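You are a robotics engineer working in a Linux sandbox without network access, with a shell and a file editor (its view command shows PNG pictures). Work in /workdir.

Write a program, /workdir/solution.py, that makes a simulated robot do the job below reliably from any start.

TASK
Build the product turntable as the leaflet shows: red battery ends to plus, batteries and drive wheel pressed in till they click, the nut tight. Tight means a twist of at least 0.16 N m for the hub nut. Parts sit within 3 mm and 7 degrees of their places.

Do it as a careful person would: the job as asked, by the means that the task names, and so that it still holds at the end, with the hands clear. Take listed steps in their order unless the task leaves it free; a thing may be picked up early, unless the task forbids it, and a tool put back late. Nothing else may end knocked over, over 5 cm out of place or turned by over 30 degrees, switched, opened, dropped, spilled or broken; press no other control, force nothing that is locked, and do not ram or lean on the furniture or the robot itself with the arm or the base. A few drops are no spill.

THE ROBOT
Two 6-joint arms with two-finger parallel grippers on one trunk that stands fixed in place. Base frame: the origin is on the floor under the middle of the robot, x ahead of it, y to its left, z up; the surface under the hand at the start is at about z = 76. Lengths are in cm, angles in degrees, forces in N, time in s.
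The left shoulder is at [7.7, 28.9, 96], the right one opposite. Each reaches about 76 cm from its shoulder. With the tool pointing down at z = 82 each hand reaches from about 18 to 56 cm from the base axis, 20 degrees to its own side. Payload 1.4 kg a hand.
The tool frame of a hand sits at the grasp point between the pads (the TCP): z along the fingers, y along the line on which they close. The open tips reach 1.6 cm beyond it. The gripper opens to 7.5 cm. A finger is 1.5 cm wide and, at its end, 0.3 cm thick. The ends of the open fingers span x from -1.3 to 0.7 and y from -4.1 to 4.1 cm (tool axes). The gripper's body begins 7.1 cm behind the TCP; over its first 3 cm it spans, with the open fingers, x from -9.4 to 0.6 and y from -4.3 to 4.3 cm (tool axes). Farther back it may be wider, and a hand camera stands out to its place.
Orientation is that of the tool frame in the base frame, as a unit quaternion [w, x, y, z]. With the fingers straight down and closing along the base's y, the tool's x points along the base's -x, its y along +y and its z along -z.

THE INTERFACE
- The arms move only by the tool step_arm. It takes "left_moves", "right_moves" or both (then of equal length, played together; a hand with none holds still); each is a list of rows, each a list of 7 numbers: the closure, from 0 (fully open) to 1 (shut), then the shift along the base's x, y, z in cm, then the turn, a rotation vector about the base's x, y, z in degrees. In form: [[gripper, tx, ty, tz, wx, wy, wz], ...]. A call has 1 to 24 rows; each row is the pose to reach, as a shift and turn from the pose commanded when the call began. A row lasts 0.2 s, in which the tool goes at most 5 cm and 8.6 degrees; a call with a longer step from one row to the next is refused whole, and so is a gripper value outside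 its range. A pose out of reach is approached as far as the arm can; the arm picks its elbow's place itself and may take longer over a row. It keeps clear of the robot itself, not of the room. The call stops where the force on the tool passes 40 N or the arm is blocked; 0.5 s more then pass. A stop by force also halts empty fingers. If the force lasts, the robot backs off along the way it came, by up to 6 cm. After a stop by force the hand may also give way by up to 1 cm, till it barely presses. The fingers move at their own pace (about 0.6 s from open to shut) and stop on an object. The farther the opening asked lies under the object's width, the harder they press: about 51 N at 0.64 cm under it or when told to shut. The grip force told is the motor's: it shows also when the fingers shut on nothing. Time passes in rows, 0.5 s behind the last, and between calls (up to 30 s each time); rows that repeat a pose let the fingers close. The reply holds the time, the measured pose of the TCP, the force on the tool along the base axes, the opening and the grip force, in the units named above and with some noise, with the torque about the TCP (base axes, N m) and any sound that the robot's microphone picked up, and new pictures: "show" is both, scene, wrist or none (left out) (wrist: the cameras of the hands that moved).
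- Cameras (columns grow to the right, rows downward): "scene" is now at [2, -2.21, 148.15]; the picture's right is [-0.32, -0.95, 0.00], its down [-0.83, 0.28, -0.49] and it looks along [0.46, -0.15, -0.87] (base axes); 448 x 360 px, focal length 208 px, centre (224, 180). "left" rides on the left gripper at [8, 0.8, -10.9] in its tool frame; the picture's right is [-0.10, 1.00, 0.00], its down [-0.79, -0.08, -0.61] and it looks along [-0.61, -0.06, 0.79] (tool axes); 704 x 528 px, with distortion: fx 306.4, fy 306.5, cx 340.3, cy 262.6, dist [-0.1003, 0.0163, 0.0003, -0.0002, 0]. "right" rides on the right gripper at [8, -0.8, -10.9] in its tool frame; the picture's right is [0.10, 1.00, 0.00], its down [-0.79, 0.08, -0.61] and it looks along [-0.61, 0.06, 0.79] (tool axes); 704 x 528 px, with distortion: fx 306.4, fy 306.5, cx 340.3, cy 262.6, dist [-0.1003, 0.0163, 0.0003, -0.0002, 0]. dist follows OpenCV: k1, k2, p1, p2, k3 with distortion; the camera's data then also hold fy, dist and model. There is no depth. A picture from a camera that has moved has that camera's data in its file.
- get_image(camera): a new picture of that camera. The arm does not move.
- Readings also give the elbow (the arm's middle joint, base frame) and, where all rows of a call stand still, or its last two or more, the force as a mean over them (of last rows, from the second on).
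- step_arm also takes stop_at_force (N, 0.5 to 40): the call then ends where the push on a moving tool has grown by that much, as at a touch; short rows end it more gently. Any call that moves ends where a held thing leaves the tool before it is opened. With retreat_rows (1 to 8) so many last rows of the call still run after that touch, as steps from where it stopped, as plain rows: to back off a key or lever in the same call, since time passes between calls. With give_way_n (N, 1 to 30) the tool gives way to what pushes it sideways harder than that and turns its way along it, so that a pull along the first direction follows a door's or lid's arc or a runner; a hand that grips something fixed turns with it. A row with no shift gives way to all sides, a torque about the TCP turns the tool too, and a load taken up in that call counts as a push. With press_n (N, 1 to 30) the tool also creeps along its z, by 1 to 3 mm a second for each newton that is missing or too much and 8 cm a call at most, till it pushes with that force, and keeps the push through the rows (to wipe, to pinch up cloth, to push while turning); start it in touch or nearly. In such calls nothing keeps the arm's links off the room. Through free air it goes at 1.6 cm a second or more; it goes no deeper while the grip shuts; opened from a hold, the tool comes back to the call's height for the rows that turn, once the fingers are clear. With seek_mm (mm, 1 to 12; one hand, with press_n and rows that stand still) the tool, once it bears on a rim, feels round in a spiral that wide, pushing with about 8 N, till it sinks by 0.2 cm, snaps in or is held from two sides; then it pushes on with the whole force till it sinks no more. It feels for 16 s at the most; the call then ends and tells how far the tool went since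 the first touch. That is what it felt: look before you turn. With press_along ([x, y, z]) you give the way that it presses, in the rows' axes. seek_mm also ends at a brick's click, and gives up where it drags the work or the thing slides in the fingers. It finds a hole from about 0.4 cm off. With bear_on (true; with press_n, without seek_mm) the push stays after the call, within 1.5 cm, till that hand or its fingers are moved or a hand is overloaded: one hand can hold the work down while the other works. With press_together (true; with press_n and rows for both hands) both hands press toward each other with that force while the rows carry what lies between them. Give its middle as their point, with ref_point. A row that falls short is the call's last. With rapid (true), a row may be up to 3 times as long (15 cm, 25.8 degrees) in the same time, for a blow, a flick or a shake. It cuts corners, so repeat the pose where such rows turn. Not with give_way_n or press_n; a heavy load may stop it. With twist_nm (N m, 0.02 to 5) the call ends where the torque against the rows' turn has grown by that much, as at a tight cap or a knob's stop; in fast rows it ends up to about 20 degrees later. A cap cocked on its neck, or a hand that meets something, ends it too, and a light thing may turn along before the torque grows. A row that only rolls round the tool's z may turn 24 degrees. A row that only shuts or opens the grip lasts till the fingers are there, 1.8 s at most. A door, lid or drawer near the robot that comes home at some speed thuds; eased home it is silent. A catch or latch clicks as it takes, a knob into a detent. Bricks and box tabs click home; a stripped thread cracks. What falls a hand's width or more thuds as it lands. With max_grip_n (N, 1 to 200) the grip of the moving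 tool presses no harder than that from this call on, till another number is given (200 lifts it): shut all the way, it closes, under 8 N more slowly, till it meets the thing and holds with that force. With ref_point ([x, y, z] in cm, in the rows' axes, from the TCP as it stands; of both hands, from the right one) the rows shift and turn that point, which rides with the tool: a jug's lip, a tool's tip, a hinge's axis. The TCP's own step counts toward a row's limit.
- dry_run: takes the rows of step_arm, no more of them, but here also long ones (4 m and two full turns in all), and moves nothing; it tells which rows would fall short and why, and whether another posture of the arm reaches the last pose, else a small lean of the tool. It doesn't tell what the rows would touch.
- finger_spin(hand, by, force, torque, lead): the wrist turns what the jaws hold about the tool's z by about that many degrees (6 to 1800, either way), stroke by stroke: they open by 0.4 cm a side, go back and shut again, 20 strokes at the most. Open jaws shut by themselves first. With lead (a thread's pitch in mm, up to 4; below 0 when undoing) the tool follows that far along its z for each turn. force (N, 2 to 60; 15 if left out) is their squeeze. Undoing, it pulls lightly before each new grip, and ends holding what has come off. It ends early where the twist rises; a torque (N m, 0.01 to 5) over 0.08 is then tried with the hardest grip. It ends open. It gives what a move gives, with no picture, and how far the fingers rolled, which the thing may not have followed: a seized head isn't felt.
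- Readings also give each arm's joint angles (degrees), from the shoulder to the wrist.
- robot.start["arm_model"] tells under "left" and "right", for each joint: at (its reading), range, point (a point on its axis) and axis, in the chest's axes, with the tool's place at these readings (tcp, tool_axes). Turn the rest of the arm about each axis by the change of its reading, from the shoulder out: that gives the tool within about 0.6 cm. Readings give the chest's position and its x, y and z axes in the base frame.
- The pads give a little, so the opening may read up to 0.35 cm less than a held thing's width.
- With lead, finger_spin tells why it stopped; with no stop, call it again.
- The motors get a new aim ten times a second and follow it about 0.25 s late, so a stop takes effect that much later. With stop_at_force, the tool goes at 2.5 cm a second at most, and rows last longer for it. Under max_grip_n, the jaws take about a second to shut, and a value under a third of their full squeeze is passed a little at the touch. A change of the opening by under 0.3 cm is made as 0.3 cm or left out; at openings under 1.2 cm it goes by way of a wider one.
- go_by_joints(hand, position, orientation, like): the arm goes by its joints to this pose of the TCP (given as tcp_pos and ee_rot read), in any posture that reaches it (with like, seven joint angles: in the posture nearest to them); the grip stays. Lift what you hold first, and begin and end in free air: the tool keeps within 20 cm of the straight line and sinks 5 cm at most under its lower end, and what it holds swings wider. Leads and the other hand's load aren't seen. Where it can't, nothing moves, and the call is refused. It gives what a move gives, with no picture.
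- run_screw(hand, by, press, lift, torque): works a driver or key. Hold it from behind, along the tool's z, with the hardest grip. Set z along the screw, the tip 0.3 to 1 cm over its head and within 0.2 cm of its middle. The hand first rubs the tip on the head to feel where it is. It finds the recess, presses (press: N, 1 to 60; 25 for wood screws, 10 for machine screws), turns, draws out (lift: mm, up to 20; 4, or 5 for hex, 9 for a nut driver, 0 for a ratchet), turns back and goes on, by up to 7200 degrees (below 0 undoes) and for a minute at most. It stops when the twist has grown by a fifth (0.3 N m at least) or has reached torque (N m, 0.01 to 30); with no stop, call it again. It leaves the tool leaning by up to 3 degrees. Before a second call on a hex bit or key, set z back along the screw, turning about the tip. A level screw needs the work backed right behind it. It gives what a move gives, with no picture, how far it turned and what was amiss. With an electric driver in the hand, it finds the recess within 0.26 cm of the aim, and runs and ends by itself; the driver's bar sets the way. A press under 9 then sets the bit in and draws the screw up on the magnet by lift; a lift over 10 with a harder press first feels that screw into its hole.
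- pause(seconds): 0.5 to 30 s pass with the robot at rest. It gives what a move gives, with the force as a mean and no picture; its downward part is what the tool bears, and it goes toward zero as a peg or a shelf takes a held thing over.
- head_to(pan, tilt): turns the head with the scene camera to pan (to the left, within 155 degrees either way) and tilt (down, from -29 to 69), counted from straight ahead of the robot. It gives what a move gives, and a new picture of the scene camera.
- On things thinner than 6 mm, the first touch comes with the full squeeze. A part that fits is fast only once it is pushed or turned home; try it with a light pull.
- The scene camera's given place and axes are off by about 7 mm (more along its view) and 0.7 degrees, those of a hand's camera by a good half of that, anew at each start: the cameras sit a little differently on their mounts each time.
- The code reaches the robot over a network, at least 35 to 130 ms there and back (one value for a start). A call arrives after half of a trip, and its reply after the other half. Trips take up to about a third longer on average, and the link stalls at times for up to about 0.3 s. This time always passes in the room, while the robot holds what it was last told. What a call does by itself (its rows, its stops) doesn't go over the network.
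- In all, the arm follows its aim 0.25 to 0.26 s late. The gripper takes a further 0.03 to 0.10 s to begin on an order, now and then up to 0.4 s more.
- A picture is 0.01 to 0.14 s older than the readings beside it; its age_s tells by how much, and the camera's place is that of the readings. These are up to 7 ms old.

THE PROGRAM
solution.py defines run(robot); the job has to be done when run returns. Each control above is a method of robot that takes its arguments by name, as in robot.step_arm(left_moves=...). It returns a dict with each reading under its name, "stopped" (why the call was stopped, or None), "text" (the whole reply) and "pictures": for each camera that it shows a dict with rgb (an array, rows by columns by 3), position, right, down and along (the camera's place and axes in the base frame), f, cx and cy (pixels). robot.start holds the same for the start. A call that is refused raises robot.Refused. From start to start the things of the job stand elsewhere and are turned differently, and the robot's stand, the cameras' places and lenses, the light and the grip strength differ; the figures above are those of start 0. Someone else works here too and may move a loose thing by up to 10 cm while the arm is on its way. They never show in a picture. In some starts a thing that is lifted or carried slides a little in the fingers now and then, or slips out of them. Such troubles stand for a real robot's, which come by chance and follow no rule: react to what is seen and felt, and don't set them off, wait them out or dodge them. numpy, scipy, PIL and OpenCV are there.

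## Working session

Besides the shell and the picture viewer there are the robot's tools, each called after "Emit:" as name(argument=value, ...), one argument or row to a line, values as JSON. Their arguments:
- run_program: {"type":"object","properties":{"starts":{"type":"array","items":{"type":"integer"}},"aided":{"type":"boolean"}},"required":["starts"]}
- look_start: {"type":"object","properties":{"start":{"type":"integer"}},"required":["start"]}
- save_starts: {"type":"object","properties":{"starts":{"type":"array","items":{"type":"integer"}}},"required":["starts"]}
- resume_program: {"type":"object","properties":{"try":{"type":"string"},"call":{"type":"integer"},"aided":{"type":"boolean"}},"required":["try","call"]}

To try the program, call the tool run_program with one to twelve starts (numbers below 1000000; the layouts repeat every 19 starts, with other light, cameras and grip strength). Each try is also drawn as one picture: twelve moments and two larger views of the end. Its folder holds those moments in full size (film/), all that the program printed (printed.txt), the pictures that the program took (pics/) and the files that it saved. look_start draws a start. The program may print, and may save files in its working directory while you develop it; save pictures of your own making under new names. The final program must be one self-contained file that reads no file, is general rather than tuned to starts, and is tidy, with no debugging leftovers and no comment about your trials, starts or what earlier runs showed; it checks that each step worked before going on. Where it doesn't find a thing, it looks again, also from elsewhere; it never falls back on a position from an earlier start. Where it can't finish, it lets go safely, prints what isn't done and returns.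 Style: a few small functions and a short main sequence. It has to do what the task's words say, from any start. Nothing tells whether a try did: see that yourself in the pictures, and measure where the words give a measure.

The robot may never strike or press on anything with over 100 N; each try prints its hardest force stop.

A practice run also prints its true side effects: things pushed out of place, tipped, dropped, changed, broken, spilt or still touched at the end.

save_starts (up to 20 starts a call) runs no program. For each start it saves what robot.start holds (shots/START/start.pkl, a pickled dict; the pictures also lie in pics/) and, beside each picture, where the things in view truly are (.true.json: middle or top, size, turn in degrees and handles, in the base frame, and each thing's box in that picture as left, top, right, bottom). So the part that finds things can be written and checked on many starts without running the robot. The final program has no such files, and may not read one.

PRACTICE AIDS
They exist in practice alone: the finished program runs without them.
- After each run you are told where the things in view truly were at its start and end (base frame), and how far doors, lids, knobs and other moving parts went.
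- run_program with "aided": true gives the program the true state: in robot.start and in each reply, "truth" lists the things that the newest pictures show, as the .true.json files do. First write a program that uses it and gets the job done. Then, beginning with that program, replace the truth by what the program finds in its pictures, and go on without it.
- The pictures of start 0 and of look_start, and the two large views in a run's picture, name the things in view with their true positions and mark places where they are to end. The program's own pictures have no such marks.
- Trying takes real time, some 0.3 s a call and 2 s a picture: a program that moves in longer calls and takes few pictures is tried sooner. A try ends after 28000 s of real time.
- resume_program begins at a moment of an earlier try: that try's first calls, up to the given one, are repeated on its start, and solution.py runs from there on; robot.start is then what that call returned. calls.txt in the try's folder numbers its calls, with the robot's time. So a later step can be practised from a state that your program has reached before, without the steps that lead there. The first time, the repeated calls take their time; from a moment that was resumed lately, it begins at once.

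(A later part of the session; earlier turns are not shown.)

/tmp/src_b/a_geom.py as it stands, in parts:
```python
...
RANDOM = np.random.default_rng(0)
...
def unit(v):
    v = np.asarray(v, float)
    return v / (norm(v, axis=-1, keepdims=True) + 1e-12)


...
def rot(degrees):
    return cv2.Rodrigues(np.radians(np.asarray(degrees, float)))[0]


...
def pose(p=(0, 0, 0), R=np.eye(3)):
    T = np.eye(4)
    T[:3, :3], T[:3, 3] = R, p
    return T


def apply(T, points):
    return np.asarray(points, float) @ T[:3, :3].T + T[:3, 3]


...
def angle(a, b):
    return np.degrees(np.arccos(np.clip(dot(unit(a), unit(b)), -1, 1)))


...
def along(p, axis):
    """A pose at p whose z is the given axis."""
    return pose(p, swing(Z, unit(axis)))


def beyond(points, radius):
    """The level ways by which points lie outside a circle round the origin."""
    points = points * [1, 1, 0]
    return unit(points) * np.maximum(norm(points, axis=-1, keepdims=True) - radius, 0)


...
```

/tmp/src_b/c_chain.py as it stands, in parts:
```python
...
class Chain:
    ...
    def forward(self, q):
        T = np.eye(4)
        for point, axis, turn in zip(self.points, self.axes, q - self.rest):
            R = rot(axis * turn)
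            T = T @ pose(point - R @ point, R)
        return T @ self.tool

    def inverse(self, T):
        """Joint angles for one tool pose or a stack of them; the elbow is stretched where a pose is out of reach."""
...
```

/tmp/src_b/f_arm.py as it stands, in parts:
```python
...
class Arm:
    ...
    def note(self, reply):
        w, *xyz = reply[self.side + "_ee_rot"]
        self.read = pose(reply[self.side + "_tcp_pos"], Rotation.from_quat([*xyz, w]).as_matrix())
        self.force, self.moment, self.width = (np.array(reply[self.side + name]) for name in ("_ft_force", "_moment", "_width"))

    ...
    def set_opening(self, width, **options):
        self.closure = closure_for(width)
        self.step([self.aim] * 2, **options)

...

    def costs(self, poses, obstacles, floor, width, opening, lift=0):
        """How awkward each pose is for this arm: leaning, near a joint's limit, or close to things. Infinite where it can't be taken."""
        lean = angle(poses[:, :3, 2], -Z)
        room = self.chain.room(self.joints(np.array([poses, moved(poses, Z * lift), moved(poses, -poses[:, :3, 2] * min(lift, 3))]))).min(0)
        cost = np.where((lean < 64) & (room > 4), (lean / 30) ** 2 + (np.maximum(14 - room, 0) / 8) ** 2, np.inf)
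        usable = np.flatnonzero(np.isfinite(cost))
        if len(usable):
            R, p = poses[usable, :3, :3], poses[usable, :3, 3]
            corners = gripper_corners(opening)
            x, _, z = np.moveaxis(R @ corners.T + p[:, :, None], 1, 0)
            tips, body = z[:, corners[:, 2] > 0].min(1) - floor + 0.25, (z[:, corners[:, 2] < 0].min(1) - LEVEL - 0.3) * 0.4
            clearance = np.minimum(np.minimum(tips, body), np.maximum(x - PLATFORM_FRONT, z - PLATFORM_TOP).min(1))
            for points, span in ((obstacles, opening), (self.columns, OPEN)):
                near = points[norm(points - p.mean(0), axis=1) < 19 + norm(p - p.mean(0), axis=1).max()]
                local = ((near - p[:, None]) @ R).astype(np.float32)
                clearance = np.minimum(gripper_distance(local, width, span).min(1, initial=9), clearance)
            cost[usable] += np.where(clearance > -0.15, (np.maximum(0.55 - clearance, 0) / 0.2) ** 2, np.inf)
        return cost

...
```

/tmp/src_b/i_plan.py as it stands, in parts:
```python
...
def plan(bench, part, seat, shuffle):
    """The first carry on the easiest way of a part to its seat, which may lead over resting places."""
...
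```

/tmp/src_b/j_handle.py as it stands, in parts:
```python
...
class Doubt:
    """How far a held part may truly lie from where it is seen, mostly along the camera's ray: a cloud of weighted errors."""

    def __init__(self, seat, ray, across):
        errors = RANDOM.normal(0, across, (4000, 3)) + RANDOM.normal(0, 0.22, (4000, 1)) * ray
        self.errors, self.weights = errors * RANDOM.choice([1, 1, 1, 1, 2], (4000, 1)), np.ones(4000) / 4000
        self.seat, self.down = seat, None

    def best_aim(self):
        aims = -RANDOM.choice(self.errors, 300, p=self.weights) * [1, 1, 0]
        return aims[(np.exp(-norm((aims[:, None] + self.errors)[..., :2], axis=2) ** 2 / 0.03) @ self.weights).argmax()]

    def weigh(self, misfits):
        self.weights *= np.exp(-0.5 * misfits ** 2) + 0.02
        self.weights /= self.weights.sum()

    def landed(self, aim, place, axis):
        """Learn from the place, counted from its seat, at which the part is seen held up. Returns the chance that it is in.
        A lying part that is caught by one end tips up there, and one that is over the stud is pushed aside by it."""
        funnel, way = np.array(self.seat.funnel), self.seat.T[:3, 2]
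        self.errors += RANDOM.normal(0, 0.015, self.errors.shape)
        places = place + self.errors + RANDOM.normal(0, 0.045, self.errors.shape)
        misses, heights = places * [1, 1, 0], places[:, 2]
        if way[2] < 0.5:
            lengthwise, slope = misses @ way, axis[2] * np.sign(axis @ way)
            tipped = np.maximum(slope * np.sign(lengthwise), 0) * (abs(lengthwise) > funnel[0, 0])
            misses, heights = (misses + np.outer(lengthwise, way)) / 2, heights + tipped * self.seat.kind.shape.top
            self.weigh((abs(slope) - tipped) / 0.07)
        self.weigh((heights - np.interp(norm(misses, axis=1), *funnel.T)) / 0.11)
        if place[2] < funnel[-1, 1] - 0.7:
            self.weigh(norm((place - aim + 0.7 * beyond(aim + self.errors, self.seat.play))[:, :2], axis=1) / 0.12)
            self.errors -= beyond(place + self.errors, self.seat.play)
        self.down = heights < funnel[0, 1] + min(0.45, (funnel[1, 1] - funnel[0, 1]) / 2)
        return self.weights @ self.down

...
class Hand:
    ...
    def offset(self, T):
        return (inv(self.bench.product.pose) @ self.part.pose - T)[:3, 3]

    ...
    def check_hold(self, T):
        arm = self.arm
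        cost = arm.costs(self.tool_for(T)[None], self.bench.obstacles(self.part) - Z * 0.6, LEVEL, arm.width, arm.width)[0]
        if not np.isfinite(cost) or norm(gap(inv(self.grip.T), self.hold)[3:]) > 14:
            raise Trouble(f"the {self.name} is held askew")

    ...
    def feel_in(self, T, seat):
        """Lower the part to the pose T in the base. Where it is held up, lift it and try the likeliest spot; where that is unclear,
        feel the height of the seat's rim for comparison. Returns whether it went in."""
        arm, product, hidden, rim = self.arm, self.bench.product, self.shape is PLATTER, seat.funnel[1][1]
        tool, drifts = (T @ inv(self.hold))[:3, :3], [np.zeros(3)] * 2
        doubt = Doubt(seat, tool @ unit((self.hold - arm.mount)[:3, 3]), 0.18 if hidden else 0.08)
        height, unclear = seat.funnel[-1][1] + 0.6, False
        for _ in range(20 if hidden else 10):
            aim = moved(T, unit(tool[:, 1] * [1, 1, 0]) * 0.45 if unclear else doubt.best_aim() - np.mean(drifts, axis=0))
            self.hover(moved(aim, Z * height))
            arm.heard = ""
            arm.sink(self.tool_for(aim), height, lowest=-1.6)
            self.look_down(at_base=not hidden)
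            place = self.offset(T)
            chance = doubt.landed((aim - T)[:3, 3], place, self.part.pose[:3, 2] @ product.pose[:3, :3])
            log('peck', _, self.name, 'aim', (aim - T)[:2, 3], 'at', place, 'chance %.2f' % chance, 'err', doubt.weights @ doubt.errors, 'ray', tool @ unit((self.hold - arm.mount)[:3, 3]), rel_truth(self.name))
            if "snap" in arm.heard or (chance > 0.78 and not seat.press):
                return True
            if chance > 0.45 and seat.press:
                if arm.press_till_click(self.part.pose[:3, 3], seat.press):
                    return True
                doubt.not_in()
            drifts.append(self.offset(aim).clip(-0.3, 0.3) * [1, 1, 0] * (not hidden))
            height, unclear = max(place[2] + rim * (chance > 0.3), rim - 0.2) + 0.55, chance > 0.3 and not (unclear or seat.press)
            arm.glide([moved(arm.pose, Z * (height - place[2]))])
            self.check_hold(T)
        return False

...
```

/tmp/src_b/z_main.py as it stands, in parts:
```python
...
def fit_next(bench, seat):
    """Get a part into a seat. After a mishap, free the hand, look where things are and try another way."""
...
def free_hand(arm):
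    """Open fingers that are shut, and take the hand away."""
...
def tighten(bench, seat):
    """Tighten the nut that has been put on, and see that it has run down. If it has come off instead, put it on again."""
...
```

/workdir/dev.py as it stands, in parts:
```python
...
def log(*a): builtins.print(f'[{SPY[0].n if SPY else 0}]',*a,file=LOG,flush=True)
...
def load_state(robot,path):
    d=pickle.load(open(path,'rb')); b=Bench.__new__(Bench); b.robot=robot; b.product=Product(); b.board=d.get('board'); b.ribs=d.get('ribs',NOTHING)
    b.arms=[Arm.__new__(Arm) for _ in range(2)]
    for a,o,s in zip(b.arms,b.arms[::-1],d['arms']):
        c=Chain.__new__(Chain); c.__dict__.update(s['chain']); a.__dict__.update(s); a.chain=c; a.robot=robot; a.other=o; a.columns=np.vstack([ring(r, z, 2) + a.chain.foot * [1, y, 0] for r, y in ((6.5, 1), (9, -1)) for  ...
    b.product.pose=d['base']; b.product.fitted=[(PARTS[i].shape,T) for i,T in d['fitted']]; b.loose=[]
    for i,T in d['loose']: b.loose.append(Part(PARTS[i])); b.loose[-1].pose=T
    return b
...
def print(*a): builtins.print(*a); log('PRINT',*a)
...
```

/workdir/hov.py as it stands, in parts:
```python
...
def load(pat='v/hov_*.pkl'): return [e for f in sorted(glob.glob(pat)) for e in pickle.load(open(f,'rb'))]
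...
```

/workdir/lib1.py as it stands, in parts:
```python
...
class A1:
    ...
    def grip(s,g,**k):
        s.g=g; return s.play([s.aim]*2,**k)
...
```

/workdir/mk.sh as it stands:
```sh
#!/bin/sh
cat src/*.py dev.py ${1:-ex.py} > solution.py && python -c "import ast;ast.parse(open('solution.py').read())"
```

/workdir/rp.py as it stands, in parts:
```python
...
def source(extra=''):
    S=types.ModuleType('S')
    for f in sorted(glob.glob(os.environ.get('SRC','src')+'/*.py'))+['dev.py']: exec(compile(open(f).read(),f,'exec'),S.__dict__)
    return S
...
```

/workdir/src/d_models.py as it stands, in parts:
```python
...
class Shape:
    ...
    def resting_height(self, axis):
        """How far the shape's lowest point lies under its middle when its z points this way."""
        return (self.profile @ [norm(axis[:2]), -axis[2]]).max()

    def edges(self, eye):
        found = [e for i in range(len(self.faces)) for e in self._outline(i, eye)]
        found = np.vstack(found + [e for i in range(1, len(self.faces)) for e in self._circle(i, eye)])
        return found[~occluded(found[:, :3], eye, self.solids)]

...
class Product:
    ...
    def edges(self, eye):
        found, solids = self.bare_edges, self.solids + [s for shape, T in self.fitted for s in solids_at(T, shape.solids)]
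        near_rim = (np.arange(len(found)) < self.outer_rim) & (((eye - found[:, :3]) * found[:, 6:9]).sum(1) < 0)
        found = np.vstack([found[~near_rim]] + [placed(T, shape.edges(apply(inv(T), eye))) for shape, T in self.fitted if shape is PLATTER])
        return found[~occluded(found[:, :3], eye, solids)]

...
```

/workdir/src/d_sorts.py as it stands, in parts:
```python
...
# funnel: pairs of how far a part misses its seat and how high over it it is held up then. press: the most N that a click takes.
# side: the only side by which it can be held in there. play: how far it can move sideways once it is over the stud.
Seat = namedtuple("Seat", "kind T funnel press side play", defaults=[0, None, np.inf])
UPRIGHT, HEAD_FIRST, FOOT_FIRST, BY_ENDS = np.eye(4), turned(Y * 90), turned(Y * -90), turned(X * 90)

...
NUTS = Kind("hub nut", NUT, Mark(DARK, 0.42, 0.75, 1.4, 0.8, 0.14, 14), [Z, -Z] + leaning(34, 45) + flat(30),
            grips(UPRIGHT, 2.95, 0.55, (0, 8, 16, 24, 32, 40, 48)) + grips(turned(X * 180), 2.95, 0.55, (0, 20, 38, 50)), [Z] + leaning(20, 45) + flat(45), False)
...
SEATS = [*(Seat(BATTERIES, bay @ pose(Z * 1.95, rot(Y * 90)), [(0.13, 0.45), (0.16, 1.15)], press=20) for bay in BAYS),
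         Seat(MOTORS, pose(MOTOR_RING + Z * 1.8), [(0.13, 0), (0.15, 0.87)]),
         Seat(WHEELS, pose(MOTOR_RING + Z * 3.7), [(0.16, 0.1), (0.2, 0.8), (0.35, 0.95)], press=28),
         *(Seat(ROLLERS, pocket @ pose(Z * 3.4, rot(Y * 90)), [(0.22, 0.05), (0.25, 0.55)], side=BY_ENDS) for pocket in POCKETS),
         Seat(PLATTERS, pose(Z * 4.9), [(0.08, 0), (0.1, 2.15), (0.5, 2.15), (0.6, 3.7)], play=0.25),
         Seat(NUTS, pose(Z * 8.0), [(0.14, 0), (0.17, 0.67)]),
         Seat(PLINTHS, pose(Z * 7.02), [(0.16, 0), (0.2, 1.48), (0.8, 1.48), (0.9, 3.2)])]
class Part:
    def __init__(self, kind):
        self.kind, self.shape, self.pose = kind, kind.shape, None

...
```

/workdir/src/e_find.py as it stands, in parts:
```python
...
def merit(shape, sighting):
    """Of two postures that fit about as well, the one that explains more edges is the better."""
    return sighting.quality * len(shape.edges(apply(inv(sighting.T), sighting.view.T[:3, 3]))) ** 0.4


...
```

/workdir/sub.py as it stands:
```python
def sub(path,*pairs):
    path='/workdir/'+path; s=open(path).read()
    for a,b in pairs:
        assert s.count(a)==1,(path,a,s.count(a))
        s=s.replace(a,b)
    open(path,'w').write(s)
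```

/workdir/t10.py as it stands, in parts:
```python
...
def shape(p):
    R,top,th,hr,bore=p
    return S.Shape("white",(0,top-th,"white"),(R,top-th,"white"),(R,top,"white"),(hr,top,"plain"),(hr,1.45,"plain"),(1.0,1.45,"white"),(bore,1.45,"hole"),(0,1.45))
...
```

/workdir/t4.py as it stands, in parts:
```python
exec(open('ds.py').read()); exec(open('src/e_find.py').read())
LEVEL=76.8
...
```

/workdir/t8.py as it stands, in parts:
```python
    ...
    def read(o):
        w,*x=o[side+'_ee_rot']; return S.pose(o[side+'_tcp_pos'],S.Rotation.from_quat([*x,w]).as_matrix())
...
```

```bash
cd /workdir && python3 - <<'E'
from sub import sub
sub('src/d_sorts.py',
('''# side: the only side by which it can be held in there. play: how far it can move sideways once it is over the stud.
Seat = namedtuple("Seat", "kind T funnel press side play", defaults=[0, None, np.inf])''',
'''# side: the only side by which it can be held in there. play: how far it can move sideways once it is over the stud.
# doubt: how far off it may be seen, across and along the camera's ray.
Seat = namedtuple("Seat", "kind T funnel press side play doubt", defaults=[0, None, np.inf, (0.08, 0.22)])'''),
('play=0.25)','play=0.25, doubt=(0.18, 0.22))'),
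('(0.17, 0.67)])','(0.17, 0.67)], doubt=(0.08, 0.45))'))
sub('src/j_handle.py',
('''    def __init__(self, seat, ray, across):
        errors = RANDOM.normal(0, across, (4000, 3)) + RANDOM.normal(0, 0.22, (4000, 1)) * ray''',
'''    def __init__(self, seat, ray):
        errors = RANDOM.normal(0, seat.doubt[0], (4000, 3)) + RANDOM.normal(0, seat.doubt[1], (4000, 1)) * ray'''),
(', 0.18 if hidden else 0.08)',')'),
('LEVEL, arm.width, arm.width)[0]','LEVEL, arm.width, arm.width, least_room=0)[0]'))
sub('src/f_arm.py',('opening, lift=0):','opening, lift=0, least_room=4):'),('(room > 4)','(room > least_room)'))
sub('src/e_find.py',('''    """Of two postures that fit about as well, the one that explains more edges is the better."""
    return sighting.quality * len(shape.edges(apply(inv(sighting.T), sighting.view.T[:3, 3]))) ** 0.4''',
'''    """Of two postures that fit about as well, the one that explains more edges is the better, or else the upright one."""
    return sighting.quality * len(shape.edges(apply(inv(sighting.T), sighting.view.T[:3, 3]))) ** 0.4 * (1 + 0.01 * sighting.T[2, 2])'''))
E
python3 pk2.py 037_start106 platter | cut -c1-100;  python3 pk2.py 037_start112 platter | cut -c1-100; W=200 ./lg.sh 037_start105 634 680 | grep -v inspect
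```

```text
-- 06 platter 404 ray .48 .30 -.82
  aim .00 .02 at .15 -.12 2.33 p 0.0 | 0.2 -0.1 2.2 1.0
  aim -.04 -.06 at .10 -.20 2.36 p 0.0 | 0.1 -0.2 2.2 0.0
  aim .00 -.03 at .12 -.14 2.35 p 0.0 | 0.1 -0.2 2.2 0.0
  aim .31 -.24 at .20 -.03 2.34 p 0.0 | 0.1 -0.2 2.1 1.0
  aim -.01 -.05 at .08 -.13 2.32 p 0.0 | 0.1 -0.2 2.2 0.0
  aim .00 -.01 at .08 -.15 2.32 p 0.0 | 0.1 -0.2 2.2 1.0
  aim .28 -.23 at .11 -.15 2.32 p 0.0 | 0.1 -0.2 2.1 0.0
  aim -.00 .01 at .05 -.07 2.33 p 0.0 | 0.0 -0.1 2.2 0.0
  aim .26 -.21 at .14 -.13 2.33 p 0.0 | 0.1 -0.2 2.1 0.0
  aim -.00 .02 at .08 -.10 2.34 p 0.0 | 0.1 -0.1 2.2 0.0
  aim .26 -.22 at .17 -.08 2.33 p 0.0 | 0.1 -0.2 2.1 0.0
  aim -.01 .02 at .09 -.04 2.36 p 0.0 | 0.1 -0.1 2.2 0.0
  aim .25 -.21 at .16 -.09 2.33 p 0.0 | 0.1 -0.2 2.1 0.0
  aim -.01 .03 at .12 -.14 2.32 p 0.0 | 0.1 -0.2 2.2 0.0
  aim .25 -.22 at .12 -.14 2.31 p 0.0 | 0.1 -0.2 2.1 0.0
  aim -.01 .02 at -.03 .09 .23 p 1.0 | 0.0 0.0 0.1 0.0
-- 12 platter 366 ray .42 .11 -.90
  aim -.01 .02 at -.01 -.12 3.82 p 0.0 | -0.2 -0.3 3.6 0.0
  aim -.02 -.01 at .00 -.07 2.41 p 0.0 | -0.1 -0.2 2.2 0.0
  aim -.05 .08 at -.03 .02 2.41 p 0.0 | -0.1 -0.1 2.2 0.0
  aim -.15 -.03 at -.11 -.09 2.45 p 0.0 | -0.2 -0.2 2.2 0.0
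  aim .03 .03 at -.06 -.01 2.41 p 0.0 | -0.2 -0.2 2.2 0.0
  aim .08 -.02 at .09 -.10 2.44 p 0.0 | -0.1 -0.3 2.2 0.0
  aim -.10 -.01 at -.09 -.09 2.44 p 0.0 | -0.2 -0.2 2.2 0.0
  aim .04 .06 at -.02 -.09 2.41 p 0.0 | -0.1 -0.3 2.2 0.0
  aim .00 .07 at .10 -.07 2.42 p 0.0 | -0.1 -0.2 2.2 0.0
  aim -.06 .05 at .00 -.06 2.45 p 0.0 | -0.1 -0.2 2.1 0.0
  aim -.10 -.18 at .01 -.15 2.40 p 0.0 | -0.1 -0.3 2.1 0.0
  aim -.03 .03 at .01 -.09 2.43 p 0.0 | -0.0 -0.2 2.2 0.0
  aim -.04 .04 at -.03 -.03 2.44 p 0.0 | -0.0 -0.2 2.2 0.0
  aim -.01 -.27 at .04 -.14 2.41 p 0.0 | 0.1 -0.3 2.1 0.0
  aim .01 .07 at .02 .16 .29 p 1.0 | 0.0 0.0 0.0 0.0
[634] base 0.79 [-0.03 0.06 0.08 0.11 0.02 0.08]
[634] confirm 0.98 [0.02 0.03 0.06] [-0.26 -0.21 0.] [([2.87, -5.23, 3.4]), 171, 118), ([-5.93, 0.02, 3.4]), 161, 0), ([2.76, 5.24, 3.4]), 0, 62)]
[634] STATE 7 call 634 cpu 302 wall 1339
[639] fused [47.9 -23.42 77.82] [-0.05 -0.08 1.] 0.89 [([46.4, -23.6, 78.2], -43.0, 6)]
[639] plan platter to 0 right grip 8 take 0.8 end 2.1 total 2.9 direct 2.9 [53.5 3.46 81.83] [0. 0.01 1.]
[641] see_part 0.97 [-0.11 0.03 0.24] 0.2
[642] settled 1 [-0.16 -0.03 0.05]
[643] see_part 0.94 [0.04 -0.05 -0.01] 0.2
[644] settled 1 [-0.12 -0.03 0.14]
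[647] settled 2 [-0.05 -0.05 -0.11]
[647] at part [-0. 0.05 0.12 -0.31 0.15 0.06] [-4.3 -2.6 0.7]
[648] width 4.28 4.4
[650] hold 0.77 [0.05 0. -0.08 0.01 0.04 0.] [-0.73 0. 2.14]
[653] hold 0.73 [0. -0.02 0.01 0.07 -0.12 0.] [-0.73 -0.02 2.14]
[653] base 0.89 [-0.68 -0.28 0. -0.27 1.36 0.25]
[656] hold 0.74 [0. 0. -0. -0.02 0.09 0.] [-0.74 -0.02 2.14]
[656] miss [0.31 -0.3 -0.77] [-0.57 1.22 -0.92] [([-0.03, -0.3 , 8.4]), 2)]
[662] PRINT Trying again: the right arm doesn't get to its aim.
[665] sink 1.0 [-0.16 0.25 0.79] [-1.8 -1.6 -1.2]
[666] sink 0.5 [-0.2 0.25 0.26] [-2.5 -2.5 -0.4]
[667] sink 0.0 [-0.16 0.13 0.15] [-5.8 -2. 2.]
[668] sink -0.5 [-0.06 0.14 0.12] [1.3 2.3 3.]
[669] sink -1.0 [-0.08 0.14 0.07] [-0.7 1. 5.4]
[675] base 0.78 [0.69 0.08 -0.1 0.23 -1.1 -0.45]
[680] fused [47.8 -23.32 77.84] [-0.05 -0.07 1.] 0.9 [([46.4, -23.6, 78.2], -43.0, 6)]
[680] plan platter to 0 right grip 0 take 2.2 end 6.3 total 8.4 direct 8.4 [53.32 3.41 81.72] [0. 0. 1.]
```

```bash
cd /workdir && python3 - <<'E'
from sub import sub
sub('src/j_handle.py',
('''    """How far a held part may truly lie from where it is seen, mostly along the camera's ray: a cloud of weighted errors."""

    def __init__(self, seat, ray):
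        errors = RANDOM.normal(0, seat.doubt[0], (4000, 3)) + RANDOM.normal(0, seat.doubt[1], (4000, 1)) * ray
        self.errors, self.weights = errors * RANDOM.choice([1, 1, 1, 1, 2], (4000, 1)), np.ones(4000) / 4000
        self.seat, self.down = seat, None

    def best_aim(self):
        aims = -RANDOM.choice(self.errors, 300, p=self.weights) * [1, 1, 0]
        return aims[(np.exp(-norm((aims[:, None] + self.errors)[..., :2], axis=2) ** 2 / 0.03) @ self.weights).argmax()]
''',
'''    """A cloud of weighted guesses at how far a held part truly lies from where it is seen, which is mostly along
    the camera's ray, and at how far the arm drifts aside as it lowers the part."""

    def __init__(self, seat, ray, count=30000):
        errors = RANDOM.normal(0, seat.doubt[0], (count, 3)) + RANDOM.normal(0, seat.doubt[1], (count, 1)) * ray
        self.errors, self.drifts = errors * RANDOM.choice([1, 1, 1, 1, 2], (count, 1)), RANDOM.normal(0, 0.09, (count, 3))
        self.seat, self.weights, self.down = seat, np.ones(count) / count, None

    def best_aim(self):
        aims = -RANDOM.choice(self.errors + self.drifts, 800, p=self.weights) * [1, 1, 0]
        return aims[np.exp(-norm(aims[:, None] - aims, axis=2) ** 2 / 0.04).sum(1).argmax()]
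'''),
('''        if place[2] < funnel[-1, 1] - 0.7:
            self.weigh(norm((place - aim + 0.7 * beyond(aim + self.errors, self.seat.play))[:, :2], axis=1) / 0.12)
            self.errors -= beyond(place + self.errors, self.seat.play)
''',
'''        play = self.seat.play if place[2] < funnel[-1, 1] - 0.7 else np.inf
        self.weigh(norm((place - aim - self.drifts + 0.8 * beyond(aim + self.drifts + self.errors, play))[:, :2], axis=1) / 0.12)
        self.errors -= beyond(place + self.errors, play)
'''),
('''        tool, drifts = (T @ inv(self.hold))[:3, :3], [np.zeros(3)] * 2
        doubt = Doubt''','''        tool = (T @ inv(self.hold))[:3, :3]
        doubt = Doubt'''),
(' else doubt.best_aim() - np.mean(drifts, axis=0))',' else doubt.best_aim())'),
('''            drifts.append(self.offset(aim).clip(-0.3, 0.3) * [1, 1, 0] * (not hidden))
''',''))
E
cat > sim1.py <<'E'
"""platter pecks in a toy world, old against new Doubt"""
from rp import *
def trial(S,old,rng):
    seat=S.SEATS[7]; ray=S.unit([.45,.3,-.85])
    e=rng.normal(0,.13,3)+rng.normal(0,.15)*ray; d=rng.normal(0,float(os.environ.get('D',.1)),3)*[1,1,0]
    D=S.Doubt(seat,ray,.18) if old else S.Doubt(seat,ray); over=False
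    for n in range(40):
        aim=D.best_aim(); true=(aim+d+e+rng.normal(0,.08,3))*[1,1,0]
        r=S.norm(true); over=over or r<.5
        if over: true=true-S.beyond(true,.25)
        if S.norm(true)<.09: return n+1
        place=true+[0,0,2.15 if over else 3.7]-e+rng.normal(0,.03,3)
        D.landed(aim,place,S.Z)
    return 41
for src in ('old/src_037','src'):
    os.environ['SRC']=src; S=source(); rng=np.random.default_rng(1)
    n=np.array([trial(S,src!='src',rng) for _ in range(150)]); print(src,n.mean(),np.percentile(n,[50,75,90,97]),(n>20).mean())
E
time python3 sim1.py; D=0.03 python3 sim1.py
```

```text
old/src_037 19.186666666666667 [14.   37.75 41.   41.  ] 0.42
src 8.906666666666666 [ 8.  13.  17.1 22. ] 0.06
old/src_037 6.986666666666666 [ 4.   10.75 15.   24.59] 0.06666666666666667
src 8.113333333333333 [ 6.   10.75 19.1  28.53] 0.08
real	2m56.592s
user	5m33.563s
sys	0m12.157s
```

```bash
cd /workdir && cat > resume_ex.py <<'E'
def resume_state(robot, run, tag, call):
    import re
    d='/workdir/runs/'+run; b=load_state(robot,f'{d}/state_{tag}.pkl')
    first=int(re.findall(rf'STATE {tag} call (\d+)',open(d+'/log.txt').read())[0]); rec=[]
    with open(d+'/calls.pkl','rb') as f:
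        while len(rec)<=call:
            r=pickle.load(f)
            if 'refused' not in r[2]: rec.append(r)
    for k,a,o in rec[first+1:call+1]:
        for arm in b.arms:
            if arm.side+'_tcp_pos' in o: arm.note(o)
            if arm.side+'_moves' in a:
                row=a[arm.side+'_moves'][-1]; T=arm.chain.forward(arm.aim)
                arm.aim=arm.chain.inverse(pose(T[:3,3]+row[1:4],rot(row[4:])@T[:3,:3])); arm.closure=row[0]
            if o.get('stopped'): arm.aim=arm.q
    return b
def go_on(bench,first):
    try:
        for seat in SEATS[first:]:
            fit_next(bench,seat)
            if seat.kind is NUTS: tighten(bench,seat)
        print('The turntable is built.')
    except Trouble as t: print('Stopped:',t)
    for arm in bench.arms: free_hand(arm)
E
cp resume_ex.py ex.py; cat >> ex.py <<'E'
def _run(robot):
    b=resume_state(robot,'037_start113',9,708); b.arms[1].set_opening(6.5); go_on(b,9)
E
./mk.sh; cat > t51.py <<'E'
from dv import *
import time
S=source(); Z=S.Z; S.log=lambda *a: print(*a)
b=S.load_state(None,'runs/037_start113/state_9.pkl'); part=b.loose[0]
for p,axis in (([51.1,-22.3],-Z),([50,-25],S.X),([50,-25],S.Y),([35,10],-Z)):
    part.pose=S.along([*p,76.8+part.shape.resting_height(axis)],axis)
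    for k in range(4):
        t0=time.time(); c=S.plan(b,part,S.SEATS[9],0); print('  leans',S.angle((c.start@c.grip.T)[:3,2],-Z).round(),S.angle((c.end@c.grip.T)[:3,2],-Z).round(),'%.0fs'%(time.time()-t0))
        if c.to_seat: break
        a=c.end[:3,2]; a=Z if a[2]>.7 else S.unit(a*[1,1,0]); part.pose=S.along([*c.end[:2,3],76.8+part.shape.resting_height(a)],a)
E
python3 t51.py
```

```text
plan plinth to 30 right grip 22 take 6.3 end 2.1 total 20.3 direct inf [ 32.82 -24.67  79.5 ] [-0.71  0.71  0.  ]
  leans 52.0 38.0 13s
plan plinth to 0 right grip 14 take 3.0 end 2.9 total 5.9 direct 5.9 [ 40.54 -12.91  83.85] [0. 0. 1.]
  leans 39.0 51.0 0s
plan plinth to 33 right grip 27 take 0.5 end 0.5 total 12.9 direct inf [ 32.82 -24.67  79.5 ] [-0. -1.  0.]
  leans 0.0 0.0 12s
plan plinth to 0 right grip 14 take 3.0 end 2.9 total 5.9 direct 5.9 [ 40.54 -12.91  83.85] [0. 0. 1.]
  leans 39.0 51.0 0s
plan plinth to 0 right grip 15 take 2.9 end 4.5 total 7.4 direct 7.4 [ 40.54 -12.91  83.85] [0. 0. 1.]
  leans 33.0 57.0 0s
plan plinth to 16 left grip 24 take 2.3 end 6.0 total 20.2 direct inf [53.22 -6.67 79.5 ] [-0. -1.  0.]
  leans 40.0 50.0 11s
plan plinth to 0 right grip 14 take 3.0 end 2.9 total 5.9 direct 5.9 [ 40.54 -12.91  83.85] [0. 0. 1.]
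  leans 39.0 51.0 0s
```

```bash
cd /workdir; ls; wc -l src/*.py dev.py ex.py; cat ex.py | tail -30
```

```text
an1.py
an2.py
an3.py
an4.py
b1.py
ba0.py
bs.py
c1.py
cal1.py
cf.py
ch.py
db1.py
db2.py
dev.py
ds.py
ds30.py
dv.py
e30.py
ev.py
ex.py
fitbase.py
fitfinger.py
h1.py
h2.py
h3.py
h4.py
h5.py
h6.py
h7.py
h8.py
hov.py
in1.py
k1.py
lg.sh
lib0.py
lib1.py
m30.py
m49.py
mk.sh
mkhov.py
mkj.py
mont.py
old
pics
pj.py
pj2.py
pj3.py
pj4.py
pk.py
pk2.py
pr.py
pv.py
rect.py
resume_ex.py
rp.py
runs
shots
sim1.py
solution.py
src
start0
sub.py
t1.py
t10.py
t11.py
t12.py
t13.py
t14.py
t15.py
t16.py
t17.py
t18.py
t19.py
t2.py
t20.py
t21.py
t22.py
t23.py
t24.py
t25.py
t26.py
t27.py
t28.py
t29.py
t3.py
t30.py
t31.py
t32.py
t33.py
t34.py
t35.py
t36.py
t4.py
t40.py
t41.py
t5.py
t50.py
t51.py
t6.py
t7.py
t8.py
t9.py
truth.py
v
z1.py
z2.py
z3.py
z4.py
z5.py
   96 src/a_geom.py
  193 src/b_view.py
   54 src/c_chain.py
   54 src/c_gripper.py
  135 src/d_models.py
   72 src/d_sorts.py
  162 src/e_find.py
  216 src/f_arm.py
   64 src/g_calibrate.py
  183 src/h_bench.py
   68 src/i_plan.py
  246 src/j_handle.py
   81 src/k_nut.py
   73 src/z_main.py
   74 dev.py
   26 ex.py
 1797 total
def resume_state(robot, run, tag, call):
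    import re
    d='/workdir/runs/'+run; b=load_state(robot,f'{d}/state_{tag}.pkl')
    first=int(re.findall(rf'STATE {tag} call (\d+)',open(d+'/log.txt').read())[0]); rec=[]
    with open(d+'/calls.pkl','rb') as f:
        while len(rec)<=call:
            r=pickle.load(f)
            if 'refused' not in r[2]: rec.append(r)
    for k,a,o in rec[first+1:call+1]:
        for arm in b.arms:
            if arm.side+'_tcp_pos' in o: arm.note(o)
            if arm.side+'_moves' in a:
                row=a[arm.side+'_moves'][-1]; T=arm.chain.forward(arm.aim)
                arm.aim=arm.chain.inverse(pose(T[:3,3]+row[1:4],rot(row[4:])@T[:3,:3])); arm.closure=row[0]
            if o.get('stopped'): arm.aim=arm.q
    return b
def go_on(bench,first):
    try:
        for seat in SEATS[first:]:
            fit_next(bench,seat)
            if seat.kind is NUTS: tighten(bench,seat)
        print('The turntable is built.')
    except Trouble as t: print('Stopped:',t)
    for arm in bench.arms: free_hand(arm)
def _run(robot):
    b=resume_state(robot,'037_start113',9,708); b.arms[1].set_opening(6.5); go_on(b,9)
```

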